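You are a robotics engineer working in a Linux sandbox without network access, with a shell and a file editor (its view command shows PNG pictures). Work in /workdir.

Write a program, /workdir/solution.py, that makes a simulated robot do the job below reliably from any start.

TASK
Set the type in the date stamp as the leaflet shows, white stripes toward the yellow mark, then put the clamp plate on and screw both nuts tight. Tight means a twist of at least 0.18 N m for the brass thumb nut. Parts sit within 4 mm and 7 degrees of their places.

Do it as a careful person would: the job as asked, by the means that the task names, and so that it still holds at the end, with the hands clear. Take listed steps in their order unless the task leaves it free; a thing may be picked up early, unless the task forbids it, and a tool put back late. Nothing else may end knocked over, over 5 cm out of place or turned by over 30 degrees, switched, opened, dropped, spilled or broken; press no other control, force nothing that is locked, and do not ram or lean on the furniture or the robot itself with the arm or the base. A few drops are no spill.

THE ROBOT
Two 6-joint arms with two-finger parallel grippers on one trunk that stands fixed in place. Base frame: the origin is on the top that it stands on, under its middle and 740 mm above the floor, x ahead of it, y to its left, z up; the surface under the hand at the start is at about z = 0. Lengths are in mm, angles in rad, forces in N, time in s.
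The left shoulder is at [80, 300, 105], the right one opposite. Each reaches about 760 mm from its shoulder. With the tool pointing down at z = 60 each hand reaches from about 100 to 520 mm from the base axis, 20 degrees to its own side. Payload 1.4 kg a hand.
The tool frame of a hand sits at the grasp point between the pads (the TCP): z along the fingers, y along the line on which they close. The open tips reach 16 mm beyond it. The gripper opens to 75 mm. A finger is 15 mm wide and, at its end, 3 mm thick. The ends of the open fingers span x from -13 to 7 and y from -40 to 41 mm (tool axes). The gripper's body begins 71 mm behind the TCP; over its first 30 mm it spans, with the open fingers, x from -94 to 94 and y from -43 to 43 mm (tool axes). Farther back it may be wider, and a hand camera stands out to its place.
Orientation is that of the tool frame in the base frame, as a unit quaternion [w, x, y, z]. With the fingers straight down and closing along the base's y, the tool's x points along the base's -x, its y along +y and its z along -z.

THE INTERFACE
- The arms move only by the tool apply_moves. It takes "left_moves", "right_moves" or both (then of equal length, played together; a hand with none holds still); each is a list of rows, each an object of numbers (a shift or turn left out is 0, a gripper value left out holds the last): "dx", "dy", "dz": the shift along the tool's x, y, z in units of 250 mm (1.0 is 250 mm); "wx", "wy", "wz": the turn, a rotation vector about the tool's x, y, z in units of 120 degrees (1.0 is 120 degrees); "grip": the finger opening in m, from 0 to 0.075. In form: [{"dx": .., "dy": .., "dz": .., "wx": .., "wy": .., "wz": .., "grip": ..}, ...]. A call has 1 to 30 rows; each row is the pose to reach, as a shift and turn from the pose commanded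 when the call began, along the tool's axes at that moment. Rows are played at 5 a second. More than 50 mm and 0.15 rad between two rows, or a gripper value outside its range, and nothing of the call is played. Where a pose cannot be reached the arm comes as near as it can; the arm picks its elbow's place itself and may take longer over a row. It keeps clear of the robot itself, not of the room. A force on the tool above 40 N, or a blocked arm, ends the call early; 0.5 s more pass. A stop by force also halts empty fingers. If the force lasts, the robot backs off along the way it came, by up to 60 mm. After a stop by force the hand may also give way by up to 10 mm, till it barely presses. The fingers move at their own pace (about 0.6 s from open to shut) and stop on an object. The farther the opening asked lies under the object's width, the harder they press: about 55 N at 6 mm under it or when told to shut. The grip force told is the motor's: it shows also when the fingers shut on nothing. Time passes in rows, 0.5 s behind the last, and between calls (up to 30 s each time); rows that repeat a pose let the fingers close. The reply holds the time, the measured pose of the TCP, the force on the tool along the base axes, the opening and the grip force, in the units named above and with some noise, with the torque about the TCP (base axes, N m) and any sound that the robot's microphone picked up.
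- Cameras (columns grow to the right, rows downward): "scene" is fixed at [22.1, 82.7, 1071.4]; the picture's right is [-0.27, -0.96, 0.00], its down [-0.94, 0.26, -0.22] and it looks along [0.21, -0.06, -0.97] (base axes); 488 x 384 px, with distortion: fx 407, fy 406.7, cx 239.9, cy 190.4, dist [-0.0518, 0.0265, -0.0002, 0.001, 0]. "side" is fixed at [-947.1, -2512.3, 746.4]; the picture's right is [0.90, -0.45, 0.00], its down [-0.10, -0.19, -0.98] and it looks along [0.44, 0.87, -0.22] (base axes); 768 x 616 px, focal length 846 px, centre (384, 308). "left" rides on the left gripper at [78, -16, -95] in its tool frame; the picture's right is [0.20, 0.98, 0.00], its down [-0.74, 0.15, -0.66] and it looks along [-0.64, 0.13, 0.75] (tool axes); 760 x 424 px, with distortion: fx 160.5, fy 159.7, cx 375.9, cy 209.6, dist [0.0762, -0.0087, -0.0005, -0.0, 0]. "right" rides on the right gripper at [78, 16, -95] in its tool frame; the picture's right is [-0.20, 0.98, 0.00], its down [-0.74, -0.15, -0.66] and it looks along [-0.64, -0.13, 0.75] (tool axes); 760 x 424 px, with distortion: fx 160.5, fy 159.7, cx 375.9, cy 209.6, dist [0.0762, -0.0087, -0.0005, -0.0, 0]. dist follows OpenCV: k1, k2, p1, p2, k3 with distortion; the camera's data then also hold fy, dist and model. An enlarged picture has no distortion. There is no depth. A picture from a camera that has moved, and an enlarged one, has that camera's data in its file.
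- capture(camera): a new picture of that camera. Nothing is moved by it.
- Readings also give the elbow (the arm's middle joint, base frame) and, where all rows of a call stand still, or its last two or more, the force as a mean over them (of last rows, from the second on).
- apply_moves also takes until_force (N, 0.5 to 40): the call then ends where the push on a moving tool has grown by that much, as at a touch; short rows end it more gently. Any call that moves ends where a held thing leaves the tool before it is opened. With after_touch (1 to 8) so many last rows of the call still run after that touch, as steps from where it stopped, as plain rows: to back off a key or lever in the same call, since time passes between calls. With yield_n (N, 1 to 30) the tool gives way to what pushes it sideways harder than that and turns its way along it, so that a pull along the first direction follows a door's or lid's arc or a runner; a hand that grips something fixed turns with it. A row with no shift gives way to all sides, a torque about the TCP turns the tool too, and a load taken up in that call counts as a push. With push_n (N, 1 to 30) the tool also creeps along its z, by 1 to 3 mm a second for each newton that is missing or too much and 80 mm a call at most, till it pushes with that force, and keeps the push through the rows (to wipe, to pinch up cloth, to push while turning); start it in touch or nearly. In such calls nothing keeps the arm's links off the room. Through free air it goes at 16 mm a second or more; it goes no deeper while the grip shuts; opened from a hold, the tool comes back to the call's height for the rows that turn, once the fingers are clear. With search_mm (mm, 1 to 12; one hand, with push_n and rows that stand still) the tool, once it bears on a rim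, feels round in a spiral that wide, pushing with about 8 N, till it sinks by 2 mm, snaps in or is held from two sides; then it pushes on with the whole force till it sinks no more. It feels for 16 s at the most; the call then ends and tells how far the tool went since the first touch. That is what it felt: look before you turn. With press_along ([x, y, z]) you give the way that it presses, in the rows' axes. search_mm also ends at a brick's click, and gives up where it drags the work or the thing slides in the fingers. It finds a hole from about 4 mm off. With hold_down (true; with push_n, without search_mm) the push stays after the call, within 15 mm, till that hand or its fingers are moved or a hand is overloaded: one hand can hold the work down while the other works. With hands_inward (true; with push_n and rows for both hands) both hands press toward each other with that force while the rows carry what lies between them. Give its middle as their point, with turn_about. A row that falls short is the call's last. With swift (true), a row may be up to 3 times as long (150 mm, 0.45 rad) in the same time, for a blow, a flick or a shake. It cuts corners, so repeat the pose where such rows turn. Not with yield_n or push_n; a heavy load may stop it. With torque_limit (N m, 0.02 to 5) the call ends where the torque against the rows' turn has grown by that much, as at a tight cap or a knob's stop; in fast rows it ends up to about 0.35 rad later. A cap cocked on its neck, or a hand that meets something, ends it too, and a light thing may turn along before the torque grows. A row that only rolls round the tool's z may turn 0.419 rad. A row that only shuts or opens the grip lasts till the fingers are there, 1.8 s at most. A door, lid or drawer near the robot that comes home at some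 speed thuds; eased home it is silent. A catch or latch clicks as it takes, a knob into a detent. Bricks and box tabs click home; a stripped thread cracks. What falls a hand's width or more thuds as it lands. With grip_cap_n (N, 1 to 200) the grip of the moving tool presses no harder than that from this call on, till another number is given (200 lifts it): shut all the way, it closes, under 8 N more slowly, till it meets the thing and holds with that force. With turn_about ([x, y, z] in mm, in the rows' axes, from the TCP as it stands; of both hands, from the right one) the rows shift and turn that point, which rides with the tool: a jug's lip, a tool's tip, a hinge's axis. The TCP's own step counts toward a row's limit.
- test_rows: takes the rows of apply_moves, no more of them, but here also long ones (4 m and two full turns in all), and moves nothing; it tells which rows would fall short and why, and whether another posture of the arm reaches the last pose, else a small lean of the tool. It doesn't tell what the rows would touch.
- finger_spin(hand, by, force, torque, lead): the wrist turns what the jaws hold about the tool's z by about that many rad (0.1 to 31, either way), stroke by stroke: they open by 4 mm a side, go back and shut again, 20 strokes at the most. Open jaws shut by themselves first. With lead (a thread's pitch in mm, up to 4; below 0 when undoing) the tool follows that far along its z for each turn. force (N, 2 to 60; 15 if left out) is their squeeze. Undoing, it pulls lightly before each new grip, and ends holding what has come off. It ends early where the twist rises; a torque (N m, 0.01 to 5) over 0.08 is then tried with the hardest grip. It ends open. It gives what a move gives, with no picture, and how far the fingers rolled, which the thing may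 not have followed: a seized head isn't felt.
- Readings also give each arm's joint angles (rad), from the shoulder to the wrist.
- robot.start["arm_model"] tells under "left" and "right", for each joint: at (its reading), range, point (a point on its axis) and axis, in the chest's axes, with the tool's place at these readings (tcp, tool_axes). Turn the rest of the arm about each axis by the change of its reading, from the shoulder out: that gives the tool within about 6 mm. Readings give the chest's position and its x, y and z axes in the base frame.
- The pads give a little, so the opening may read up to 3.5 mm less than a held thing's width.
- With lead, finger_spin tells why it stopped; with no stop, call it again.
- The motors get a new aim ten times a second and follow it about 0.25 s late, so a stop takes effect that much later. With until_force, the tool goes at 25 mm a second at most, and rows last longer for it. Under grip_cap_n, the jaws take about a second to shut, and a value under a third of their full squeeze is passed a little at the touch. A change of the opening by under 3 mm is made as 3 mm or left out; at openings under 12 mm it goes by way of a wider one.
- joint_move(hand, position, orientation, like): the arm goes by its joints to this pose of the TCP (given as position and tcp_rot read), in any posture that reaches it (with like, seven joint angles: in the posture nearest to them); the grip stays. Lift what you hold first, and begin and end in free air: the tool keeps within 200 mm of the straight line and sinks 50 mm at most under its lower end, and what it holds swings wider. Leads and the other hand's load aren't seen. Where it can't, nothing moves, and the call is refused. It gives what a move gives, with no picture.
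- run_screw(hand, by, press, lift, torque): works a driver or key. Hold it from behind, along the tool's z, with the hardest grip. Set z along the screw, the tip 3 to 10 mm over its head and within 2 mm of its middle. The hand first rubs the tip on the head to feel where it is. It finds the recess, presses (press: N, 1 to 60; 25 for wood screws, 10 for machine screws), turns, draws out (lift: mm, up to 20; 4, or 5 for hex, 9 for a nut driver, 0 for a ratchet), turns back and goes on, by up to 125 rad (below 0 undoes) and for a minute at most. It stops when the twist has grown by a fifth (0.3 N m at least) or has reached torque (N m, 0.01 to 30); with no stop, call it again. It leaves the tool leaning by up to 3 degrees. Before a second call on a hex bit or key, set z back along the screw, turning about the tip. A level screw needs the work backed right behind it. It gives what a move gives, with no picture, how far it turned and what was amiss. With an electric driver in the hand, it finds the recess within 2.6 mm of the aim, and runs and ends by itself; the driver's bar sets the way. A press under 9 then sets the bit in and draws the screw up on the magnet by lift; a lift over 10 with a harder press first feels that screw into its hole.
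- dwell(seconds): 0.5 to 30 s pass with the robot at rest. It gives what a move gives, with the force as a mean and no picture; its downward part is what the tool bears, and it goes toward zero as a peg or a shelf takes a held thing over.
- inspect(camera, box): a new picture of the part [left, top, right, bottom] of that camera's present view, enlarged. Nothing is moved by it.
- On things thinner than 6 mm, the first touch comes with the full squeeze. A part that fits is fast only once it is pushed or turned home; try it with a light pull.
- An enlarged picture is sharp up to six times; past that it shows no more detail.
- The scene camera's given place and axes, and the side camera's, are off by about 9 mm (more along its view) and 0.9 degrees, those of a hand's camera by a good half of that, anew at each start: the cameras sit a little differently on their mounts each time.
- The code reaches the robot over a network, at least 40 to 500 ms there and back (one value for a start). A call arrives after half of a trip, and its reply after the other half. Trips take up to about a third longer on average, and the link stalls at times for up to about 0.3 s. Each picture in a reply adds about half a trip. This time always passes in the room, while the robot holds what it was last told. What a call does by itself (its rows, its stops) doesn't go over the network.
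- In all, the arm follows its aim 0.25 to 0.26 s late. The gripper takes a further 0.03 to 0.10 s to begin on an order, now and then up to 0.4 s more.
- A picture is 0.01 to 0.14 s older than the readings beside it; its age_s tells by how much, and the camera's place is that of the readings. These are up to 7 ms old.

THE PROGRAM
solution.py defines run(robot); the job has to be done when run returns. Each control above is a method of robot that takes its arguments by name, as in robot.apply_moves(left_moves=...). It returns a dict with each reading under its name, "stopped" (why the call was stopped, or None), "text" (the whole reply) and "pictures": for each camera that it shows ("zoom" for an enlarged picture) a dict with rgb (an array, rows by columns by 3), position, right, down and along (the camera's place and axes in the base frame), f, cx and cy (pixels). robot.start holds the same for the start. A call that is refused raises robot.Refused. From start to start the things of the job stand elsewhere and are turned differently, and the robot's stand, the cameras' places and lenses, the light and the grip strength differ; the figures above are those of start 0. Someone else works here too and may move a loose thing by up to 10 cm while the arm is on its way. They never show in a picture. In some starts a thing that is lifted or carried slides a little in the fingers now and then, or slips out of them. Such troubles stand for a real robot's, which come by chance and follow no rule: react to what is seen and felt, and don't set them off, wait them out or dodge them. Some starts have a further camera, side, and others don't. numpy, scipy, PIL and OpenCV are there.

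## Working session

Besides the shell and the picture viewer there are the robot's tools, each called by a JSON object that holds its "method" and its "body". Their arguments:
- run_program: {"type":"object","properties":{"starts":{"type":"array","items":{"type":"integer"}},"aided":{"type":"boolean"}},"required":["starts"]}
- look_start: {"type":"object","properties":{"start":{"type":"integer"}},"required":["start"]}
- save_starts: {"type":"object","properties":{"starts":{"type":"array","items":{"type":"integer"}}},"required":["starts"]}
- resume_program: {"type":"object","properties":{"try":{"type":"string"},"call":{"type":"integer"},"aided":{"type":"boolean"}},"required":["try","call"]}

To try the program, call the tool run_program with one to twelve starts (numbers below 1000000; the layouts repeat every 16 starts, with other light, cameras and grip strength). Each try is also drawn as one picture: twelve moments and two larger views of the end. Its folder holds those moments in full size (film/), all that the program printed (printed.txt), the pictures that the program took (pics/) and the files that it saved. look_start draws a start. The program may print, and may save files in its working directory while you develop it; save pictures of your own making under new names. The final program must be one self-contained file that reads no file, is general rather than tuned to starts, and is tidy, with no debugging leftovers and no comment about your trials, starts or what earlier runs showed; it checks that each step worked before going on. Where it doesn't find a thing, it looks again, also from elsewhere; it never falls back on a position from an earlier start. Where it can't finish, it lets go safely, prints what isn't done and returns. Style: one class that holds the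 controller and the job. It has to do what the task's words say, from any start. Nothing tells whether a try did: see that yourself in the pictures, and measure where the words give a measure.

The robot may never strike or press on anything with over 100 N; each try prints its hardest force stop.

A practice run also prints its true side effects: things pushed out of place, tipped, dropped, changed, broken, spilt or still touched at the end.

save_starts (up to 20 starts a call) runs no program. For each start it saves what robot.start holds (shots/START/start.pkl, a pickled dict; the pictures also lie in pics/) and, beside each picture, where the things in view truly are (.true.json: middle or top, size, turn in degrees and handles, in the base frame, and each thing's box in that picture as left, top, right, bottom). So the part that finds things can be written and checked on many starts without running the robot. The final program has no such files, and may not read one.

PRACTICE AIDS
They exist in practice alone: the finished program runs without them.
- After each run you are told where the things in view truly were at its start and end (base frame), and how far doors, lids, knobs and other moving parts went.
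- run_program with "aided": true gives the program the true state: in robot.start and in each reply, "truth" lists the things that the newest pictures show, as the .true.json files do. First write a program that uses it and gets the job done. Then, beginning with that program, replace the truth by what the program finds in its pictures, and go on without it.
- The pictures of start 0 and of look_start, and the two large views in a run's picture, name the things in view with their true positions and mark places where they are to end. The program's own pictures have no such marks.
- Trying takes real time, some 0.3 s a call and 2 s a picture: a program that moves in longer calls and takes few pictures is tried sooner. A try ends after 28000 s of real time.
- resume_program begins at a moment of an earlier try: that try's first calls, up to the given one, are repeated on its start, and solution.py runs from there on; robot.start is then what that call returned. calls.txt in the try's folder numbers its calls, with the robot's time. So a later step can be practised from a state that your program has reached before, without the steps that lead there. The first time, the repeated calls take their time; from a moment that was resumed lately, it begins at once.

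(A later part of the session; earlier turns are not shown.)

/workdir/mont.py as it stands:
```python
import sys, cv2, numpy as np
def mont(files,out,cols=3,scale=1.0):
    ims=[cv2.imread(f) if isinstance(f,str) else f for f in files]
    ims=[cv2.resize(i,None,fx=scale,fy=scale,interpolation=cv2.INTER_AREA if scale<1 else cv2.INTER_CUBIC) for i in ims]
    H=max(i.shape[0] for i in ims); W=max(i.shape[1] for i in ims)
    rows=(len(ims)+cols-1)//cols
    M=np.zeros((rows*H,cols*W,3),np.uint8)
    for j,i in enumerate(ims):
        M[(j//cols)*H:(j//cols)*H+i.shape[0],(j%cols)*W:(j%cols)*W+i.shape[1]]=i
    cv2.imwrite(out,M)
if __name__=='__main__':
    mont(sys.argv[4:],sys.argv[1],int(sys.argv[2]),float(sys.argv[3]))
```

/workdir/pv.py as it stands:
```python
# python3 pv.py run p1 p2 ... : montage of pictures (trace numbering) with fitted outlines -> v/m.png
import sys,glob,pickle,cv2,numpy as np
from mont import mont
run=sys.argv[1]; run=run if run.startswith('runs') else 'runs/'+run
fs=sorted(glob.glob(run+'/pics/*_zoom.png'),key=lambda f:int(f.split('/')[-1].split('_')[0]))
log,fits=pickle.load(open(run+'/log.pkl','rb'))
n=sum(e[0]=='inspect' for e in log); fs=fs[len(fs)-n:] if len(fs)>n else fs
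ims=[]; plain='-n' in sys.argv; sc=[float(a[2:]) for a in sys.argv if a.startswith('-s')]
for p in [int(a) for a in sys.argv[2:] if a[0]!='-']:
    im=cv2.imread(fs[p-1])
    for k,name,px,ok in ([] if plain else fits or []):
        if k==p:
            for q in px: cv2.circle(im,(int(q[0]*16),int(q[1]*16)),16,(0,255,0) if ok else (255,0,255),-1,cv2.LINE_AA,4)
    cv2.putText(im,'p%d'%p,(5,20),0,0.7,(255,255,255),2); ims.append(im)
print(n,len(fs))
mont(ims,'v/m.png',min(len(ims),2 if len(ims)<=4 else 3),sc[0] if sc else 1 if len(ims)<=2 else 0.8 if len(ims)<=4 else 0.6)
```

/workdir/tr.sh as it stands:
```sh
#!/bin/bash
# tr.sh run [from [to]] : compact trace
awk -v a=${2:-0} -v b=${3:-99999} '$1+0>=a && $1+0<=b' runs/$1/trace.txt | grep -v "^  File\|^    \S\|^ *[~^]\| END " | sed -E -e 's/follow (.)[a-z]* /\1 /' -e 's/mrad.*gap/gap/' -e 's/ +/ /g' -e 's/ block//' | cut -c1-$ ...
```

{"method": "run_program", "body": {"starts": [96,97,99,101,102,103,104,105,106,108,109,111]}}

```text
start 96: the program ran to its end; ended at 946 s after 578 calls; force stops 0; side effects: none; picture: runs/038_start96/film.png
truly, at the start (base frame, mm): type holder middle [228.0, -118.0, 24.0], turned 6.0 degrees; red word block middle [346.0, 195.0, 17.0], turned -168.0 degrees; red day block middle [154.0, -296.0, 17.0], turned -116.0 degrees; red month block middle [467.0, 222.0, 17.0], turned -11.0 degrees; red year block middle [442.0, -394.0, 17.0], turned 132.0 degrees; blue word block middle [388.0, -358.0, 17.0], turned 81.0 degrees; blue day block middle [137.0, -32.0, 17.0], turned 34.0 degrees; blue month block middle [208.0, -363.0, 17.0], turned -119.0 degrees; blue year block middle [339.0, 28.0, 17.0], turned -135.0 degrees; clamp plate middle [427.0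, -133.0, 4.0], turned -85.0 degrees; brass thumb nut middle [239.0, -22.0, 7.0], turned 37.0 degrees; brass thumb nut middle [299.0, -377.0, 7.0], turned 62.0 degrees; date stamp leaflet middle [603.0, -245.0, 133.0], turned -89.0 degrees
truly, at the end (base frame, mm): type holder middle [228.0, -118.0, 24.0], turned 6.0 degrees; red word block middle [267.0, -99.0, 37.0], turned 6.0 degrees; red day block middle [234.0, -103.0, 37.0], turned 6.0 degrees; red month block middle [211.0, -105.0, 37.0], turned 6.0 degrees; red year block middle [179.0, -108.0, 37.0], turned 6.0 degrees; blue word block middle [270.0, -129.0, 37.0], turned 6.0 degrees; blue day block middle [237.0, -132.0, 37.0], turned 6.0 degrees; blue month block middle [214.0, -135.0, 37.0], turned 6.0 degrees; blue year block middle [182.0, -137.0, 37.0], turned 6.0 degrees; clamp plate middle [227.0, -117.0, 34.0], turned -174.0 degrees; brass thumb nut middle [125.0, -128.0, 45.0], turned 52.0 degrees; brass thumb nut middle [332.0, -108.0, 45.0], turned -68.0 degrees; date stamp leaflet middle [603.0, -245.0, 133.0], turned -89.0 degrees
Trouble: the red month block doesn't go into its slot.
The type is set and both nuts are tight.
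sim 946 s, wall 1368 s, 578 calls

start 97: the program ran to its end; ended at 757 s after 545 calls; force stops 0; side effects: none; picture: runs/038_start97/film.png
truly, at the start (base frame, mm): type holder middle [214.0, -59.0, 24.0], turned -4.0 degrees; red word block middle [299.0, -159.0, 17.0], turned -122.0 degrees; red day block middle [301.0, -211.0, 17.0], turned -173.0 degrees; red month block middle [359.0, 27.0, 17.0], turned -131.0 degrees; red year block middle [393.0, -255.0, 17.0], turned -23.0 degrees; blue word block middle [424.0, -343.0, 17.0], turned -167.0 degrees; blue day block middle [206.0, 204.0, 17.0], turned -26.0 degrees; blue month block middle [306.0, -273.0, 17.0], turned -3.0 degrees; blue year block middle [152.0, 58.0, 17.0], turned -90.0 degrees; clamp plate middle [452.0, 30.0, 4.0], turned -103.0 degrees; brass thumb nut middle [351.0, 209.0, 7.0], turned 105.0 degrees; brass thumb nut middle [352.0, -181.0, 7.0], turned -179.0 degrees; date stamp leaflet middle [629.0, -50.0, 133.0], turned -90.0 degrees
truly, at the end (base frame, mm): type holder middle [214.0, -60.0, 24.0], turned -3.0 degrees; red word block middle [257.0, -47.0, 37.0], turned -3.0 degrees; red day block middle [224.0, -45.0, 37.0], turned -3.0 degrees; red month block middle [201.0, -44.0, 37.0], turned -3.0 degrees; red year block middle [169.0, -42.0, 37.0], turned -3.0 degrees; blue word block middle [254.0, -77.0, 37.0], turned -3.0 degrees; blue day block middle [221.0, -75.0, 37.0], turned -3.0 degrees; blue month block middle [198.0, -74.0, 37.0], turned -3.0 degrees; blue year block middle [166.0, -71.0, 37.0], turned -3.0 degrees; clamp plate middle [213.0, -60.0, 34.0], turned 177.0 degrees; brass thumb nut middle [318.0, -66.0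, 45.0], turned 87.0 degrees; brass thumb nut middle [110.0, -54.0, 45.0], turned -132.0 degrees; date stamp leaflet middle [629.0, -50.0, 133.0], turned -90.0 degrees
The type is set and both nuts are tight.
sim 757 s, wall 1155 s, 545 calls

start 99: the program ran to its end; ended at 1147 s after 761 calls; force stops 2, the hardest at 40 N; side effects: none; picture: runs/038_start99/film.png
truly, at the start (base frame, mm): type holder middle [297.0, 127.0, 24.0], turned 99.0 degrees; red word block middle [583.0, -64.0, 17.0], turned -137.0 degrees; red day block middle [127.0, 75.0, 17.0], turned -154.0 degrees; red month block middle [505.0, -55.0, 17.0], turned -148.0 degrees; red year block middle [486.0, -5.0, 17.0], turned 143.0 degrees; blue word block middle [468.0, 103.0, 17.0], turned 99.0 degrees; blue day block middle [331.0, -36.0, 17.0], turned 157.0 degrees; blue month block middle [33.0, 81.0, 17.0], turned 108.0 degrees; blue year block middle [676.0, 32.0, 17.0], turned 144.0 degrees; clamp plate middle [345.0, -118.0, 4.0], turned 175.0 degrees; brass thumb nut middle [524.0, -174.0, 7.0], turned -98.0 degrees; brass thumb nut middle [-7.0, -152.0, 7.0], turned -97.0 degrees; date stamp leaflet middle [374.0, -349.0, 133.0], turned -179.0 degrees
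truly, at the end (base frame, mm): type holder middle [297.0, 127.0, 24.0], turned 99.0 degrees; red word block middle [275.0, 164.0, 37.0], turned 99.0 degrees; red day block middle [280.0, 132.0, 37.0], turned 99.0 degrees; red month block middle [284.0, 109.0, 37.0], turned 99.0 degrees; red year block middle [290.0, 78.0, 37.0], turned 99.0 degrees; blue word block middle [305.0, 169.0, 37.0], turned 99.0 degrees; blue day block middle [310.0, 137.0, 37.0], turned 100.0 degrees; blue month block middle [314.0, 114.0, 37.0], turned 100.0 degrees; blue year block middle [319.0, 82.0, 37.0], turned 99.0 degrees; clamp plate middle [297.0, 125.0, 34.0], turned 99.0 degrees; brass thumb nut middle [314.0, 24.0, 45.0], turned -98.0 degrees; brass thumb nut middle [280.0, 229.0, 45.0], turned -32.0 degrees; date stamp leaflet middle [374.0, -349.0, 133.0], turned -179.0 degrees
Trouble: the blue month block has been moved.
Trouble: the left arm stopped short.
Trouble: the left arm stopped short.
Trouble: the left arm stopped short.
Trouble: the left arm stopped short.
Trouble: the blue month block isn't in the fingers as it should be.
Trouble: the blue month block isn't in the fingers as it should be.
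Trouble: nut 1 didn't take the thread.
Trouble: there is no room to take the nut 2.
The type is set and both nuts are tight.
sim 1147 s, wall 1602 s, 761 calls

start 101: the program ran to its end; ended at 1032 s after 633 calls; force stops 0; side effects: none; picture: runs/038_start101/film.png
truly, at the start (base frame, mm): type holder middle [145.0, 49.0, 24.0], turned 69.0 degrees; red word block middle [302.0, 163.0, 17.0], turned -30.0 degrees; red day block middle [393.0, -324.0, 17.0], turned 100.0 degrees; red month block middle [425.0, 335.0, 17.0], turned 104.0 degrees; red year block middle [491.0, -83.0, 17.0], turned -75.0 degrees; blue word block middle [486.0, -335.0, 17.0], turned 98.0 degrees; blue day block middle [542.0, 203.0, 17.0], turned -84.0 degrees; blue month block middle [226.0, -338.0, 17.0], turned 18.0 degrees; blue year block middle [467.0, 41.0, 17.0], turned -121.0 degrees; clamp plate middle [387.0, -96.0, 4.0], turned -84.0 degrees; brass thumb nut middle [259.0, -53.0, 7.0], turned 19.0 degrees; brass thumb nut middle [148.0, -290.0, 7.0], turned -140.0 degrees; date stamp leaflet middle [629.0, -50.0, 133.0], turned -90.0 degrees
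truly, at the end (base frame, mm): type holder middle [146.0, 49.0, 24.0], turned 69.0 degrees; red word block middle [146.0, 93.0, 37.0], turned 68.0 degrees; red day block middle [134.0, 63.0, 37.0], turned 69.0 degrees; red month block middle [126.0, 41.0, 37.0], turned 69.0 degrees; red year block middle [115.0, 10.0, 37.0], turned 68.0 degrees; blue word block middle [174.0, 82.0, 37.0], turned 69.0 degrees; blue day block middle [162.0, 51.0, 37.0], turned 69.0 degrees; blue month block middle [154.0, 29.0, 37.0], turned 68.0 degrees; blue year block middle [142.0, 0.0, 37.0], turned 69.0 degrees; clamp plate middle [145.0, 50.0, 34.0], turned -111.0 degrees; brass thumb nut middle [184.0, 146.0, 45.0], turned -133.0 degrees; brass thumb nut middle [108.0, -47.0, 45.0], turned -162.0 degrees; date stamp leaflet middle [629.0, -50.0, 133.0], turned -90.0 degrees
Trouble: the blue month block isn't where it was.
Trouble: the nut 2 has been moved.
Trouble: the nut 2 has been moved.
Trouble: the left arm stopped short.
The type is set and both nuts are tight.
sim 1032 s, wall 1434 s, 633 calls

start 102: the program ran to its end; ended at 913 s after 586 calls; force stops 0; side effects: none; picture: runs/038_start102/film.png
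truly, at the start (base frame, mm): type holder middle [248.0, 78.0, 24.0], turned -135.0 degrees; red word block middle [310.0, 304.0, 17.0], turned 148.0 degrees; red day block middle [123.0, -77.0, 17.0], turned -58.0 degrees; red month block middle [505.0, 307.0, 17.0], turned -94.0 degrees; red year block middle [279.0, -194.0, 17.0], turned -2.0 degrees; blue word block middle [128.0, 206.0, 17.0], turned 62.0 degrees; blue day block middle [217.0, 162.0, 17.0], turned -175.0 degrees; blue month block middle [294.0, -53.0, 17.0], turned 17.0 degrees; blue year block middle [533.0, 264.0, 17.0], turned -99.0 degrees; clamp plate middle [390.0, 77.0, 4.0], turned -146.0 degrees; brass thumb nut middle [424.0, 445.0, 7.0], turned 110.0 degrees; brass thumb nut middle [101.0, -114.0, 7.0], turned 137.0 degrees; date stamp leaflet middle [499.0, -59.0, 133.0], turned -135.0 degrees
truly, at the end (base frame, mm): type holder middle [248.0, 78.0, 24.0], turned -135.0 degrees; red word block middle [229.0, 37.0, 37.0], turned -135.0 degrees; red day block middle [252.0, 60.0, 37.0], turned -135.0 degrees; red month block middle [269.0, 77.0, 37.0], turned -135.0 degrees; red year block middle [291.0, 100.0, 37.0], turned -135.0 degrees; blue word block middle [208.0, 59.0, 37.0], turned -135.0 degrees; blue day block middle [231.0, 82.0, 37.0], turned -135.0 degrees; blue month block middle [247.0, 98.0, 37.0], turned -135.0 degrees; blue year block middle [270.0, 121.0, 37.0], turned -135.0 degrees; clamp plate middle [247.0, 76.0, 34.0], turned -135.0 degrees; brass thumb nut middle [321.0, 152.0, 45.0], turned 35.0 degrees; brass thumb nut middle [175.0, 4.0, 45.0], turned -120.0 degrees; date stamp leaflet middle [499.0, -59.0, 133.0], turned -135.0 degrees
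Trouble: the nut 1 isn't where it was.
The type is set and both nuts are tight.
sim 913 s, wall 1346 s, 586 calls

start 103: the program ran to its end; ended at 1297 s after 805 calls; force stops 0; side effects: none; picture: runs/038_start103/film.png
truly, at the start (base frame, mm): type holder middle [383.0, -32.0, 24.0], turned -178.0 degrees; red word block middle [651.0, -168.0, 17.0], turned 151.0 degrees; red day block middle [194.0, -153.0, 17.0], turned -83.0 degrees; red month block middle [497.0, 130.0, 17.0], turned 163.0 degrees; red year block middle [91.0, 24.0, 17.0], turned 91.0 degrees; blue word block middle [304.0, -192.0, 17.0], turned -168.0 degrees; blue day block middle [317.0, 137.0, 17.0], turned 40.0 degrees; blue month block middle [-11.0, -107.0, 17.0], turned -124.0 degrees; blue year block middle [634.0, 89.0, 17.0], turned -45.0 degrees; clamp plate middle [414.0, -128.0, 4.0], turned -179.0 degrees; brass thumb nut middle [722.0, -10.0, 7.0], turned -40.0 degrees; brass thumb nut middle [206.0, -30.0, 7.0], turned 167.0 degrees; date stamp leaflet middle [382.0, -342.0, 133.0], turned -177.0 degrees
truly, at the end (base frame, mm): type holder middle [384.0, -33.0, 24.0], turned -178.0 degrees; red word block middle [343.0, -50.0, 37.0], turned -178.0 degrees; red day block middle [376.0, -48.0, 37.0], turned -178.0 degrees; red month block middle [400.0, -47.0, 37.0], turned -178.0 degrees; red year block middle [432.0, -45.0, 37.0], turned -178.0 degrees; blue word block middle [342.0, -19.0, 37.0], turned -178.0 degrees; blue day block middle [375.0, -18.0, 37.0], turned -178.0 degrees; blue month block middle [399.0, -17.0, 37.0], turned -178.0 degrees; blue year block middle [431.0, -16.0, 37.0], turned -178.0 degrees;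 clamp plate middle [383.0, -33.0, 34.0], turned -178.0 degrees; brass thumb nut middle [280.0, -37.0, 45.0], turned 16.0 degrees; brass thumb nut middle [488.0, -28.0, 45.0], turned 170.0 degrees; date stamp leaflet middle [382.0, -342.0, 133.0], turned -177.0 degrees
Trouble: the right arm stopped short.
Trouble: nut 1 didn't take the thread.
The type is set and both nuts are tight.
sim 1297 s, wall 1819 s, 805 calls

start 104: the program ran to its end; ended at 1212 s after 785 calls; force stops 0; side effects: none; picture: runs/038_start104/film.png
truly, at the start (base frame, mm): type holder middle [252.0, 220.0, 24.0], turned -178.0 degrees; red word block middle [345.0, 345.0, 17.0], turned -37.0 degrees; red day block middle [269.0, -150.0, 17.0], turned -23.0 degrees; red month block middle [339.0, 415.0, 17.0], turned 143.0 degrees; red year block middle [413.0, 317.0, 17.0], turned -19.0 degrees; blue word block middle [145.0, 26.0, 17.0], turned -90.0 degrees; blue day block middle [536.0, 379.0, 17.0], turned -167.0 degrees; blue month block middle [194.0, -31.0, 17.0], turned 152.0 degrees; blue year block middle [588.0, 426.0, 17.0], turned -28.0 degrees; clamp plate middle [441.0, 57.0, 4.0], turned 46.0 degrees; brass thumb nut middle [527.0, 290.0, 7.0], turned -5.0 degrees; brass thumb nut middle [293.0, 16.0, 7.0], turned -46.0 degrees; date stamp leaflet middle [551.0, -56.0, 133.0], turned -135.0 degrees
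truly, at the end (base frame, mm): type holder middle [251.0, 219.0, 24.0], turned -178.0 degrees; red word block middle [210.0, 202.0, 37.0], turned -178.0 degrees; red day block middle [243.0, 204.0, 37.0], turned -178.0 degrees; red month block middle [266.0, 204.0, 37.0], turned -178.0 degrees; red year block middle [298.0, 206.0, 37.0], turned -178.0 degrees; blue word block middle [208.0, 232.0, 37.0], turned -178.0 degrees; blue day block middle [241.0, 234.0, 37.0], turned -178.0 degrees; blue month block middle [264.0, 234.0, 37.0], turned -178.0 degrees; blue year block middle [296.0, 236.0, 37.0], turned -178.0 degrees; clamp plate middle [251.0, 220.0, 34.0], turned -178.0 degrees; brass thumb nut middle [147.0, 215.0, 45.0], turned 93.0 degrees; brass thumb nut middle [355.0, 223.0, 45.0], turned 175.0 degrees; date stamp leaflet middle [551.0, -56.0, 133.0], turned -135.0 degrees
Trouble: the red day block isn't where it was.
The type is set and both nuts are tight.
sim 1212 s, wall 1710 s, 785 calls

start 105: the program ran to its end; ended at 757 s after 553 calls; force stops 0; side effects: none; picture: runs/038_start105/film.png
truly, at the start (base frame, mm): type holder middle [239.0, 195.0, 24.0], turned 171.0 degrees; red word block middle [407.0, 290.0, 17.0], turned 118.0 degrees; red day block middle [516.0, 106.0, 17.0], turned -95.0 degrees; red month block middle [579.0, 315.0, 17.0], turned 27.0 degrees; red year block middle [307.0, -41.0, 17.0], turned -63.0 degrees; blue word block middle [145.0, -122.0, 17.0], turned -23.0 degrees; blue day block middle [445.0, 327.0, 17.0], turned 71.0 degrees; blue month block middle [272.0, -83.0, 17.0], turned 94.0 degrees; blue year block middle [660.0, 355.0, 17.0], turned -71.0 degrees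; clamp plate middle [412.0, 111.0, 4.0], turned -127.0 degrees; brass thumb nut middle [522.0, 226.0, 7.0], turned 13.0 degrees; brass thumb nut middle [152.0, 52.0, 7.0], turned 21.0 degrees; date stamp leaflet middle [551.0, -56.0, 133.0], turned -135.0 degrees
truly, at the end (base frame, mm): type holder middle [239.0, 194.0, 24.0], turned 171.0 degrees; red word block middle [196.0, 186.0, 37.0], turned 171.0 degrees; red day block middle [228.0, 181.0, 37.0], turned 171.0 degrees; red month block middle [252.0, 177.0, 37.0], turned 171.0 degrees; red year block middle [283.0, 172.0, 37.0], turned 171.0 degrees; blue word block middle [200.0, 216.0, 37.0], turned 171.0 degrees; blue day block middle [232.0, 210.0, 37.0], turned 171.0 degrees; blue month block middle [256.0, 207.0, 37.0], turned 171.0 degrees; blue year block middle [287.0, 202.0, 37.0], turned 171.0 degrees; clamp plate middle [240.0, 194.0, 34.0], turned -9.0 degrees; brass thumb nut middle [125.0, 215.0, 47.0], turned -103.0 degrees; brass thumb nut middle [342.0, 179.0, 45.0], turned -149.0 degrees; date stamp leaflet middle [551.0, -56.0, 133.0], turned -135.0 degrees
Trouble: a pose is out of the left arm's reach.
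Trouble: the nut 2 has been moved.
The first turn ended early: the right arm stopped short.
Trouble: nut 2 isn't seen on its stud.
Trouble: nut 2 isn't seen on its stud.
Trouble: nut 2 isn't seen on its stud.
Trouble: nut 2 isn't seen on its stud.
Trouble: nut 2 isn't seen on its stud.
Trouble: nut 2 isn't seen on its stud.
Trouble: nut 2 isn't seen on its stud.
Giving up: the nut 2 isn't in its place.
Not done: nut 2.
sim 757 s, wall 1097 s, 553 calls

start 106: the program ran to its end; ended at 987 s after 522 calls; force stops 0; side effects: none; picture: runs/038_start106/film.png
truly, at the start (base frame, mm): type holder middle [264.0, 221.0, 24.0], turned 50.0 degrees; red word block middle [554.0, 233.0, 17.0], turned 2.0 degrees; red day block middle [304.0, 111.0, 17.0], turned 35.0 degrees; red month block middle [421.0, 265.0, 17.0], turned -147.0 degrees; red year block middle [382.0, 333.0, 17.0], turned 17.0 degrees; blue word block middle [214.0, 25.0, 17.0], turned 72.0 degrees; blue day block middle [605.0, 275.0, 17.0], turned 11.0 degrees; blue month block middle [162.0, 68.0, 17.0], turned -74.0 degrees; blue year block middle [478.0, 456.0, 17.0], turned 49.0 degrees; clamp plate middle [433.0, 122.0, 4.0], turned 41.0 degrees; brass thumb nut middle [444.0, 372.0, 7.0], turned -178.0 degrees; brass thumb nut middle [172.0, -30.0, 7.0], turned 164.0 degrees; date stamp leaflet middle [506.0, -30.0, 133.0], turned -135.0 degrees
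truly, at the end (base frame, mm): type holder middle [263.0, 222.0, 24.0], turned 50.0 degrees; red word block middle [278.0, 262.0, 37.0], turned 50.0 degrees; red day block middle [257.0, 237.0, 37.0], turned 50.0 degrees; red month block middle [242.0, 220.0, 37.0], turned 50.0 degrees; red year block middle [221.0, 195.0, 37.0], turned 50.0 degrees; blue word block middle [301.0, 244.0, 37.0], turned 50.0 degrees; blue day block middle [280.0, 219.0, 37.0], turned 49.0 degrees; blue month block middle [265.0, 201.0, 37.0], turned 49.0 degrees; blue year block middle [244.0, 176.0, 37.0], turned 50.0 degrees; clamp plate middle [262.0, 221.0, 34.0], turned 50.0 degrees; brass thumb nut middle [196.0, 142.0, 45.0], turned -48.0 degrees; brass thumb nut middle [331.0, 301.0, 45.0], turned -139.0 degrees; date stamp leaflet middle [506.0, -30.0, 133.0], turned -135.0 degrees
The type is set and both nuts are tight.
sim 987 s, wall 1339 s, 522 calls

start 108: the program ran to its end; ended at 886 s after 633 calls; force stops 0; side effects: none; picture: runs/038_start108/film.png
truly, at the start (base frame, mm): type holder middle [116.0, -144.0, 24.0], turned 172.0 degrees; red word block middle [150.0, -6.0, 17.0], turned 123.0 degrees; red day block middle [168.0, -221.0, 17.0], turned 119.0 degrees; red month block middle [135.0, 120.0, 17.0], turned 163.0 degrees; red year block middle [235.0, -321.0, 17.0], turned -62.0 degrees; blue word block middle [345.0, -209.0, 17.0], turned -148.0 degrees; blue day block middle [316.0, 261.0, 17.0], turned -150.0 degrees; blue month block middle [203.0, 108.0, 17.0], turned 71.0 degrees; blue year block middle [228.0, 457.0, 17.0], turned -54.0 degrees; clamp plate middle [281.0, 87.0, 4.0], turned 82.0 degrees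; brass thumb nut middle [390.0, 326.0, 7.0], turned -111.0 degrees; brass thumb nut middle [284.0, -128.0, 7.0], turned 15.0 degrees; date stamp leaflet middle [529.0, 50.0, 133.0], turned -90.0 degrees
truly, at the end (base frame, mm): type holder middle [116.0, -144.0, 24.0], turned 172.0 degrees; red word block middle [74.0, -153.0, 37.0], turned 172.0 degrees; red day block middle [106.0, -157.0, 37.0], turned 172.0 degrees; red month block middle [129.0, -161.0, 37.0], turned 172.0 degrees; red year block middle [161.0, -165.0, 37.0], turned 172.0 degrees; blue word block middle [78.0, -123.0, 37.0], turned 172.0 degrees; blue day block middle [110.0, -128.0, 37.0], turned 172.0 degrees; blue month block middle [133.0, -131.0, 37.0], turned 172.0 degrees; blue year block middle [165.0, -135.0, 37.0], turned 172.0 degrees; clamp plate middle [115.0, -144.0, 34.0], turned -8.0 degrees; brass thumb nut middle [13.0, -129.0, 45.0], turned 110.0 degrees; brass thumb nut middle [219.0, -159.0, 45.0], turned 162.0 degrees; date stamp leaflet middle [529.0, 50.0, 133.0], turned -90.0 degrees
Trouble: the clamp plate isn't where it was.
Trouble: the left arm stopped short.
The type is set and both nuts are tight.
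sim 886 s, wall 1354 s, 633 calls

start 109: the program ran to its end; ended at 845 s after 541 calls; force stops 0; side effects: none; picture: runs/038_start109/film.png
truly, at the start (base frame, mm): type holder middle [258.0, 166.0, 24.0], turned -135.0 degrees; red word block middle [451.0, 472.0, 17.0], turned -43.0 degrees; red day block middle [448.0, 143.0, 17.0], turned 43.0 degrees; red month block middle [198.0, 364.0, 17.0], turned -168.0 degrees; red year block middle [141.0, 59.0, 17.0], turned 164.0 degrees; blue word block middle [162.0, -107.0, 17.0], turned 89.0 degrees; blue day block middle [348.0, 366.0, 17.0], turned 101.0 degrees; blue month block middle [287.0, -17.0, 17.0], turned -113.0 degrees; blue year block middle [392.0, 292.0, 17.0], turned 133.0 degrees; clamp plate middle [301.0, 94.0, 4.0], turned -133.0 degrees; brass thumb nut middle [430.0, 196.0, 7.0], turned -24.0 degrees; brass thumb nut middle [36.0, 88.0, 7.0], turned 59.0 degrees; date stamp leaflet middle [480.0, -56.0, 133.0], turned -135.0 degrees
truly, at the end (base frame, mm): type holder middle [258.0, 165.0, 24.0], turned -135.0 degrees; red word block middle [240.0, 126.0, 37.0], turned -135.0 degrees; red day block middle [263.0, 149.0, 37.0], turned -135.0 degrees; red month block middle [280.0, 166.0, 37.0], turned -135.0 degrees; red year block middle [302.0, 189.0, 37.0], turned -135.0 degrees; blue word block middle [218.0, 147.0, 37.0], turned -135.0 degrees; blue day block middle [242.0, 169.0, 37.0], turned -135.0 degrees; blue month block middle [258.0, 187.0, 37.0], turned -135.0 degrees; blue year block middle [281.0, 209.0, 37.0], turned -134.0 degrees; clamp plate middle [257.0, 166.0, 34.0], turned -135.0 degrees; brass thumb nut middle [331.0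, 239.0, 45.0], turned -38.0 degrees; brass thumb nut middle [185.0, 92.0, 45.0], turned 93.0 degrees; date stamp leaflet middle [480.0, -56.0, 133.0], turned -135.0 degrees
The type is set and both nuts are tight.
sim 845 s, wall 1270 s, 541 calls

start 111: the program ran to its end; ended at 1079 s after 623 calls; force stops 0; side effects: none; picture: runs/038_start111/film.png
truly, at the start (base frame, mm): type holder middle [294.0, 296.0, 24.0], turned -65.0 degrees; red word block middle [483.0, 168.0, 17.0], turned 37.0 degrees; red day block middle [111.0, -100.0, 17.0], turned -27.0 degrees; red month block middle [414.0, 351.0, 17.0], turned 51.0 degrees; red year block middle [89.0, 140.0, 17.0], turned 142.0 degrees; blue word block middle [268.0, 83.0, 17.0], turned 135.0 degrees; blue day block middle [460.0, 314.0, 17.0], turned -85.0 degrees; blue month block middle [217.0, 222.0, 17.0], turned 76.0 degrees; blue year block middle [676.0, 283.0, 17.0], turned 94.0 degrees; clamp plate middle [329.0, 24.0, 4.0], turned -127.0 degrees; brass thumb nut middle [508.0, 235.0, 7.0], turned -58.0 degrees; brass thumb nut middle [201.0, 55.0, 7.0], turned -67.0 degrees; date stamp leaflet middle [480.0, -57.0, 133.0], turned -136.0 degrees
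truly, at the end (base frame, mm): type holder middle [294.0, 296.0, 24.0], turned -65.0 degrees; red word block middle [325.0, 266.0, 37.0], turned -65.0 degrees; red day block middle [311.0, 295.0, 37.0], turned -65.0 degrees; red month block middle [300.0, 316.0, 37.0], turned -65.0 degrees; red year block middle [287.0, 345.0, 37.0], turned -65.0 degrees; blue word block middle [298.0, 252.0, 37.0], turned -65.0 degrees; blue day block middle [284.0, 282.0, 37.0], turned -65.0 degrees; blue month block middle [274.0, 304.0, 37.0], turned -65.0 degrees; blue year block middle [260.0, 332.0, 37.0], turned -65.0 degrees; clamp plate middle [294.0, 295.0, 34.0], turned 115.0 degrees; brass thumb nut middle [338.0, 202.0, 45.0], turned 124.0 degrees; brass thumb nut middle [249.0, 390.0, 45.0], turned -164.0 degrees; date stamp leaflet middle [480.0, -57.0, 133.0], turned -136.0 degrees
Trouble: the red day block isn't where it was.
Trouble: the red month block doesn't go into its slot.
Trouble: the red month block doesn't go into its slot.
Trouble: the blue month block doesn't go into its slot.
The type is set and both nuts are tight.
sim 1079 s, wall 1486 s, 623 calls
```

```bash
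cd /workdir; n=$(grep "INSTALL nut 2" runs/038_start105/trace.txt | awk '{print $1}'); W=190 ./tr.sh 038_start105 $n $((n+60)) | head -120
```

```text
 449 p152 609.7 fit nut 1 left sup 0.89 share 1.00 surp 0.1 [-0.3 -0.3 0. -0. -0. 0.1]
 449 p152 609.7 look left nut 1 True [-104. -0.4 37.7 0. 0. 43.8] facing 0
 449 p152 609.7 INSTALL nut 2 call 449 offsets [array([ 3.5, 0.2, 0.4, 3.4, -2.9, -1. ]), array([ 2.5, -0.5, 0.2, -2.2, -0.4, -3.7])]
 449 p152 609.7 plan nut 2 ('left', array([ -0. , 0. , 19. , 142.8, 109.6, -0. ]), 26)
 449 p152 609.7 > pick nut 2
 450 p152 616.4 l [511.7 243.7 63.8] err [0.4 0.6 2.8] gap 42.2 F [-8.2, 2.4, -1.7] M 0.05
 451 p153 616.4 fit nut 2 left sup 0.91 share 1.00 surp 0.0 [ 0.3 0.4 -0.9 -0.1 0.1 -0. ]
 451 p153 616.4 fit nut 2 left sup 0.65 share 1.00 surp 0.2 [ 0.2 -1.4 -2.6 -0. 0.1 0. ]
 451 p153 616.4 fit nut 2 left sup 0.59 share 1.00 surp 1.4 [ 0.2 0.4 -1.5 0.6 0.3 0. ]
 451 p153 616.4 identify brass [509. 247. 12.] nut 2 [511. 243.1 0. 0. 0.1 0. ] 0
 451 p153 616.4 look left nut 2 True [511. 243.1 0. 0. 0.1 0. ] facing 0
 452 p153 618.0 l [508.1 243.1 42.1] err [-3. 0. -3.9] gap 42.2 F [-8.5, 1.8, -1.9] M 0.03
 453 p154 618.0 fit nut 2 left sup 0.92 share 1.00 surp 0.0 [-0. 0. 0.1 0.1 0. -0. ]
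 453 p154 618.0 fit nut 2 left sup 0.79 share 1.00 surp 1.1 [-0.5 2.5 -4. -0.1 -0.1 0. ]
 453 p154 618.0 fit nut 2 left sup 0.65 share 1.00 surp 5.5 [ 2.8 -1.2 4.9 0.1 0.2 -0. ]
 453 p154 618.0 identify brass [511. 245. 12.] nut 2 [ 508.5 242.2 14.2 11.9 -179.6 0. ] 0
 453 p154 618.0 look left nut 2 True [ 508.5 242.2 14.2 11.9 -179.6 0. ] facing 0
 453 p154 618.0 PRINT Trouble: a pose is out of the left arm's reach.
 453 p154 618.0 > recover left
 454 p154 619.5 grip left 48.2 48.3
 455 p154 621.1 l [507.8 242.9 92.4] err [ 1.1 -0.1 2.4] gap 48.3 F [-8.8, 2.5, -4.0] M 0.01
 455 p154 621.1 > recover right
 455 p154 621.1 plan nut 2 ('left', array([ 7.7, -4.5, -1. , -12.6, -46.9, -28.2]), 26)
 455 p154 621.1 > pick nut 2
 457 p154 632.0 l [478.4 216. 45.6] err [ 1.6 -1.7 2.3] gap 42.2 F [0.6, -0.3, 2.4] M -0.03
 458 p155 632.0 fit nut 2 left sup 0.93 share 1.00 surp 1.2 [ 0.1 -0.1 0.8 -0. 0.1 -0. ]
 458 p155 632.0 fit nut 2 left sup 0.66 share 1.00 surp 15.3 [-0.2 6.7 -3.8 0.3 0. -0. ]
 458 p155 632.0 identify brass [496. 229. 12.] nut 2 [ 509.6 243.5 0. -0. -0. -135. ] 0
 458 p155 632.0 look left nut 2 True [ 509.6 243.5 0. -0. -0. -135. ] facing 0
 458 p155 632.0 PRINT Trouble: the nut 2 has been moved.
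 458 p155 632.0 > recover left
 459 p155 633.4 grip left 48.2 48.3
 460 p155 634.9 l [479.6 216. 89.2] err [ 0.8 -0.3 -0.8] gap 48.3 F [-0.5, 2.0, -2.6] M -0.01
 460 p155 634.9 > recover right
 460 p155 634.9 plan nut 2 ('left', array([ 0. , 0. , 19. , 166.3, 68.9, -0. ]), 26)
 460 p155 634.9 > pick nut 2
 461 p155 639.6 l [510.9 243.4 63.1] err [ 1.3 -0.2 2. ] gap 42.2 F [-9.9, 0.1, -2.0] M -0.1
 462 p156 639.6 fit nut 2 left sup 0.89 share 1.00 surp 0.1 [-0.2 -0.3 -1. 0.1 -0.1 -0. ]
 462 p156 639.6 fit nut 2 left sup 0.67 share 1.00 surp 0.3 [-0.3 1.7 -2.9 -0.1 -0.1 0. ]
 462 p156 639.6 fit nut 2 left sup 0.52 share 1.00 surp 6.9 [ 5.9 0. -0.7 2.2 -0.2 0. ]
 462 p156 639.6 identify brass [510. 243. 12.] nut 2 [ 509.9 244.5 -0. -0. -0. -135. ] 0
 462 p156 639.6 look left nut 2 True [ 509.9 244.5 -0. -0. -0. -135. ] facing 0
 463 p156 641.3 l [508.8 244.3 44.8] err [-1.1 -0.1 -1.2] gap 42.2 F [-5.4, -0.1, 0.2] M 0.03
 464 p157 641.3 fit nut 2 left sup 0.92 share 1.00 surp 0.0 [-0.4 -0.2 -0.7 -0. -0.1 0. ]
 464 p157 641.3 fit nut 2 left sup 0.63 share 1.00 surp 0.5 [ 1.9 -0.1 -3.1 -0.1 -0. -0. ]
 464 p157 641.3 fit nut 2 left sup 0.62 share 1.00 surp 4.4 [ 5.1 1. 1.2 4.8 -0.2 0. ]
 464 p157 641.3 identify brass [510. 242. 12.] nut 2 [ 510. 244.6 -0. -0. -0. -135. ] 0
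 464 p157 641.3 look left nut 2 True [ 510. 244.6 -0. -0. -0. -135. ] facing 0
 464 p157 641.3 settle left [-0.1 -1. 0.3] [ 0.1 -0. -0.3] lag [ -4. -13. 2. 1. 7. -2.]
 465 p157 642.8 l [509.5 244.4 28.6] err [-0.4 -0.2 0.7] gap 42.2 F [-3.7, 1.0, 1.6] M -0.07
 466 p157 643.9 l [511. 244.9 19.5] err [1. 0.3 0.6] gap 42.2 F [0.7, -0.5, 1.9] M -0.05
 466 p157 643.9 settle left [0.3 1. 0.6] [-0.1 0. 0.1] lag [ -4. -11. -8. 6. 8. 5.]
 467 p157 645.0 grip left 0 23.9
 468 p157 646.0 l [509.1 246.4 24.5] err [-0.8 1.8 -2.5] gap 23.9 F [3.1, -0.3, -2.0] M 0.03
 469 p157 647.3 l [509.9 245.2 56.3] err [-0.1 0.6 -4.7] gap 23.9 F [-7.9, -0.1, -2.7] M 0.01
 470 p158 647.3 fit nut 2 left sup 0.93 share 0.73 surp 0.1 [ 0.3 0.2 -0.1 0.1 -0.2 -0. ]
 470 p158 647.3 hold [ -0.4 -0.3 19.7 -166.1 -69.2 0.1]
 470 p158 647.3 > recover left
 471 p158 648.9 l [510.5 244.6 90.4] err [0.4 0. 0.4] gap 23.9 F [-7.9, 0.9, -2.5] M -0.05
 471 p158 648.9 > recover right
 471 p158 648.9 plan nut 2 {'seated': np.False_, 'place': array([210., 70., 0., 0., 0., 165.])}
 471 p158 648.9 > set_down left
 472 p158 653.6 l [211.3 70.1 62. ] err [ 0.9 -0.1 0.3] gap 23.9 F [2.9, -2.7, 0.6] M 0.08
 473 p159 653.6 fit nut 2 left sup 0.93 share 0.73 surp 0.0 [ 0.1 0.1 0.1 -0. -0.1 0. ]
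 473 p159 653.6 hold [ -0.5 -0.4 19.6 -166.1 -69.2 0.2]
 474 p159 655.2 l [210. 69.7 27.7] err [-0.6 -0.6 0.1] gap 23.9 F [0.3, -0.1, 1.0] M 0.02
 475 p159 656.5 l [209.9 69.6 21.1] err [-0.7 -0.7 2.2] gap 23.9 F [0.2, -0.5, 4.3] M 0.03
 476 p159 657.6 grip left 36.9 37.2
 477 p159 658.8 l [210.6 68.6 62.8] err [ 0.2 -1.7 1.2] gap 37.2 F [0.3, 0.2, -1.8] M -0.02
 477 p159 658.8 > recover left
 478 p159 659.9 grip left 43.2 42.9
 479 p159 661.2 l [210.7 67. 91.1] err [-0.3 -1.2 1.1] gap 42.9 F [-0.1, 0.9, -2.5] M -0.04
 479 p159 661.2 > recover right
 479 p159 661.2 plan nut 2 ('right', array([ -4. , 7. , 15.9, 70.6, 122.3, -27.1]), 26)
 479 p159 661.2 > pick nut 2
 479 p159 661.2 > park left
 480 p159 665.4 l [271.5 299.1 184. ] err [-2.3 -0.9 4.4] gap 42.9 F [1.7, 0.0, 0.6] M 0.05
 481 p159 669.1 r [220.1 35.7 48.3] err [0.8 0.6 1.2] gap 42.2 F [-0.1, -1.4, 2.1] M -0.05
 482 p160 669.1 fit nut 2 right sup 0.94 share 1.00 surp 2.3 [-0.1 0.1 1.2 -0.2 0.4 -0. ]
 482 p160 669.1 fit nut 2 right sup 0.55 share 1.00 surp 13.0 [-0.3 -5. -3.9 -0.2 0.2 -0. ]
 482 p160 669.1 identify brass [210. 58. 12.] nut 2 [209.5 71.1 0.1 0.1 0.2 165. ] 0
 482 p160 669.1 look right nut 2 True [209.5 71.1 0.1 0.1 0.2 165. ] facing 0
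 483 p160 670.8 r [216.1 46.7 36.1] err [-0.1 0.7 -0. ] gap 42.2 F [1.2, -1.9, 1.4] M 0.09
 484 p161 670.8 fit nut 2 right sup 0.94 share 1.00 surp 1.8 [-1.1 -0.5 0.6 -0.1 -0.3 -0. ]
 484 p161 670.8 fit nut 2 right sup 0.60 share 1.00 surp 15.5 [-2.9 3.9 -3.6 0.2 0.1 -0. ]
 484 p161 670.8 identify brass [212. 54. 12.] nut 2 [209.6 71.2 0.1 0.1 0.2 165. ] 0
 484 p161 670.8 look right nut 2 True [209.6 71.2 0.1 0.1 0.2 165. ] facing 0
 484 p161 670.8 settle right [-0. -0.1 0.3] [-0. -0. 0.3] lag [ -1. -13. -11. 9. 3. -6.]
 485 p161 672.2 r [212.7 57.5 21.8] err [-0.6 -0.1 -0.9] gap 42.2 F [1.1, -0.6, 1.4] M 0.03
 486 p161 673.3 r [212. 62.6 17.4] err [ 0.3 -0.9 1.4] gap 42.2 F [-3.6, -5.5, -0.8] M 0.03
 486 p161 673.3 settle right [0.2 0.1 1.7] [-0.2 -0.1 -0.1] lag [ -3. -19. 9. 15. 1. -5.]
 487 p161 674.4 grip right 0 25.1
 488 p161 675.5 r [210.7 61.1 21.4] err [-1.4 -1.1 -2.1] gap 25.1 F [1.0, 2.9, -1.7] M -0.03
 489 p161 676.8 r [217.7 38.3 45.8] err [-0.6 -0.7 -2.6] gap 25.1 F [0.2, 1.4, -1.0] M -0.08
 490 p162 676.8 fit nut 2 right sup 0.94 share 0.78 surp 0.5 [ 0.1 -0.3 1. 0.1 0.1 0. ]
 490 p162 676.8 hold [ -4.2 7.3 16.2 70.8 122.4 -27. ]
 490 p162 676.8 > recover left
 490 p162 676.8 > recover right
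 491 p162 678.5 r [217.6 38.5 88.1] err [-0. 0.2 -1.9] gap 25.1 F [-1.1, 0.0, -3.3] M 0.03
 491 p162 678.5 plan nut 2 {'seated': np.True_, 'place': array([104., 0., 38., 0., 0., -45.])}
 491 p162 678.5 > start_nut right
 491 p162 678.5 > park left
 492 p162 682.2 l [252.6 393.2 178.9] err [ 0.1 0.2 -0.7] gap 42.9 F [1.4, -1.6, 3.3] M -0.03
 493 p162 684.3 r [158.6 191.4 84.2] err [ 0.4 -1.2 -3.3] gap 25.1 F [-3.5, -6.2, -2.8] M -0.03
 494 p163 684.3 fit clamp plate right sup 0.67 share 0.34 surp 3.1 [ 4.5 -1.3 4.2 -0.4 -0.1 0.6]
 494 p163 684.3 holder right True [227.7 199.1 0.3 0.2 -0.1 173.9]
 495 p164 684.3 fit nut 2 right sup 0.95 share 0.78 surp 0.0 [-0. -0.1 -0. -0.2 -0. -0. ]
 495 p164 684.3 hold [ -4.2 7.3 16.2 70.9 122.5 -26.9]
 496 p165 684.3 fit stud right sup 0.91 share 0.71 surp 0.2 [ 0.5 0.5 0.1 0. -0. 0. ]
 496 p165 684.3 fit stud right sup 0.93 share 0.67 surp 0.5 [-1.2 0.1 -0.2 0.1 -0. -0. ]
 496 p165 684.3 fit stud right sup 0.90 share 0.71 surp 1.7 [-1.2 -1.5 0.2 -0. -0. -0.1]
 496 p165 684.3 fit stud right sup 0.90 share 0.71 surp 0.7 [ 0.5 -1.1 0.5 -0.1 -0. -0. ]
 496 p165 684.3 fit stud right sup 0.90 share 0.71 surp 2.4 [ 2.1 0.9 0.3 -0. -0. 0.1]
 496 p165 684.3 fit stud right sup 0.92 share 0.64 surp 5.1 [ 1.6 2.8 -0.8 0.2 -0. 0.2]
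 496 p165 684.3 fit stud right sup 0.93 share 0.67 surp 2.2 [ 0.5 2. -0.4 0.1 -0. 0.1]
 496 p165 684.3 look right stud True [104. 0. 0. 0. 0. 0.] facing 0
 497 p165 686.6 r [153.9 194.6 76.5] err [ 1.5 -0. -4.4] gap 25.1 F [3.9, 6.3, 0.5] M 0.01
 498 p166 686.6 fit stud right sup 0.91 share 0.77 surp 0.4 [ 0. -0.1 1.4 -0.1 0. 0. ]
 498 p166 686.6 fit stud right sup 0.92 share 0.74 surp 0.8 [-1.3 -0.9 1. -0.2 0.1 -0. ]
 498 p166 686.6 fit stud right sup 0.95 share 0.74 surp 2.9 [-1.6 -2.4 0.7 -0.4 0.1 -0.1]
```

```bash
cd /workdir; W=230 ./tr.sh 038_start105 499 535 | grep -v "fit stud" | head -60; python3 pv.py 038_start105 163 165 167 168 -s0.8
```

```text
 499 p166 689.4 r [131.4 205.4 68.9] err [-0.3 -0.3 1.1] gap 25.1 F [6.3, 8.3, 1.2] M 0.06
 503 p166 692.9 settle right [-1.8 0.6 -0.4] [-0.1 -0. -0.1] lag [ 4. -12. 25. -20. -17. 8.]
 504 p166 694.2 r [133.6 207.4 64.9] err [1.9 1.7 5.1] gap 25.1 F [2.9, 5.6, 4.3] M -0.03
 504 p166 694.2 miss nut 2 [-1.73 -2.08 10.13 -0.63 0.02 -0.04]
 505 p166 695.3 r [133.2 208.5 67.4] err [-0.5 1. -0.5] gap 25.1 F [-5.4, -11.5, -4.0] M 0.01
 509 p166 699.0 settle right [-1.3 -1.3 -2.1] [ 0. -0.3 -0.3] lag [ 2. -16. 12. -16. -3. 3.]
 510 p166 702.1 r [132.2 208.5 65.1] err [0.6 2.8 5.3] gap 25.1 F [3.1, 6.8, 2.8] M 0.03
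 510 p166 702.1 miss nut 2 [-0.09 -3.14 10.45 -1.01 -0.54 0.08]
 511 p166 703.4 r [132.2 209.6 66. ] err [ 0.1 0.9 -2.3] gap 25.1 F [-4.7, -9.7, -3.2] M 0.01
 515 p166 706.9 settle right [1. 0.2 1.9] [-0.1 -0. 0.1] lag [ 4. 22. 4. 1. -17. 2.]
 516 p166 710.8 r [130.6 207.3 65.4] err [-1.1 1.6 5.6] gap 25.1 F [4.1, 5.3, 2.1] M 0.01
 516 p166 710.8 miss nut 2 [ 1.36 -1.66 10.67 -0.67 -0.24 -0.05]
 517 p166 714.3 r [119.9 206.3 65.7] err [1.6 2. 2. ] gap 25.1 F [0.4, -7.7, -0.2] M 0.07
 518 p166 715.8 REPLY apply_moves ['right hand out of reach, approached as far as the arm can: row 4 (row 4: the arm would meet the other arm; short by 1.0 mm and 0.105 rad)']
 519 p166 716.7 REPLY joint_move ['the right forearm leant on something, up to 7 N']
 519 p166 716.7 PRINT The first turn ended early: the right arm stopped short.
 520 p166 717.6 r [115.9 206.6 64.4] err [-0.8 -1.2 -4.1] gap 25.1 F [0.1, -4.5, -3.9] M -0.01
 521 p166 718.5 r [116.9 207.8 63. ] err [ 0.2 -0. 0.5] gap 25.1 F [-1.7, 9.5, 1.3] M -0.04
 522 p166 719.6 grip right 38 37.6
 523 p166 721.1 r [116.7 207.6 99.9] err [ 0. -0.1 -3. ] gap 38.0 F [0.5, -0.2, -3.2] M -0.03
 524 p167 721.1 fit clamp plate right sup 0.72 share 0.50 surp 12.1 [-8.8 5.2 3.7 0.1 0.8 -1. ]
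 524 p167 721.1 holder right True [228.6 198. 0.3 0.2 -0.1 173.9]
 525 p168 721.1 fit nut 2 right sup 0.26 share 1.00 surp 4.5 [ 0.2 -1.9 2.1 -0.3 0.1 0. ]
 525 p168 721.1 look right nut 2 False [104. 0. 43.5 -0. 0. 38.1] facing 0
 525 p168 721.1 > recover left
 525 p168 721.1 > recover right
 525 p168 721.1 > tighten nut 2
 525 p168 721.1 > park left
 526 p168 724.1 l [312.7 300. 380.5] err [ 1. 0. -4.3] gap 42.9 F [-1.2, -0.1, -5.2] M 0.06
 526 p168 724.1 > park left
 527 p168 725.2 l [310.6 337. 384.5] err [ 1.8 -0.6 -0.3] gap 42.9 F [1.0, -1.7, 0.4] M 0.05
 528 p168 728.9 r [129. 206.1 97.3] err [ 0.6 0.9 -1.8] gap 38.0 F [1.8, 7.8, 2.7] M 0.01
 529 p169 728.9 fit clamp plate right sup 0.96 share 0.32 surp 3.0 [ 1.7 -3.7 1.7 -0.6 -0.2 -0.1]
 529 p169 728.9 holder right True [228.5 198.7 0.3 0.2 -0.1 173.8]
 530 p170 728.9 fit nut 2 right sup 0.40 share 1.00 surp 2.6 [ 1.5 1.3 -0.5 0. -0. 0.4]
 530 p170 728.9 look right nut 2 False [104. 0. 43.5 -0. 0. 38.1] facing 0
 530 p170 728.9 PRINT Trouble: nut 2 isn't seen on its stud.
 530 p170 728.9 > recover left
 530 p170 728.9 > recover right
 530 p170 728.9 > tighten nut 2
 530 p170 728.9 > park left
 531 p170 733.7 l [252.2 395.5 179.6] err [-0.3 2.5 0.1] gap 42.9 F [0.4, -1.9, 0.4] M -0.01
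 531 p170 733.7 > park left
 532 p170 734.6 r [130.3 208.3 98.1] err [ 2. 2.3 -1. ] gap 38.0 F [-2.1, -9.8, -3.5] M 0.03
 533 p171 734.6 fit clamp plate right sup 0.84 share 0.28 surp 6.9 [ 4. -0.1 -1. 0.2 -0.2 -0.7]
 533 p171 734.6 holder right True [228. 199.2 0.3 0.2 -0.1 173. ]
 534 p172 734.6 fit nut 2 right sup 0.43 share 1.00 surp 2.5 [ 1. 1.7 -1.1 0.1 -0.1 0.3]
 534 p172 734.6 look right nut 2 False [104. 0. 43.5 -0. 0. 38.1] facing 0
 534 p172 734.6 PRINT Trouble: nut 2 isn't seen on its stud.
 534 p172 734.6 > recover left
 534 p172 734.6 > recover right
 534 p172 734.6 > tighten nut 2
 534 p172 734.6 > park left
 534 p172 734.6 > park left
 535 p172 736.1 r [129.3 209.2 100.9] err [1.4 1.4 1.8] gap 38.0 F [-1.4, -7.4, -3.9] M 0.09
182 182
```

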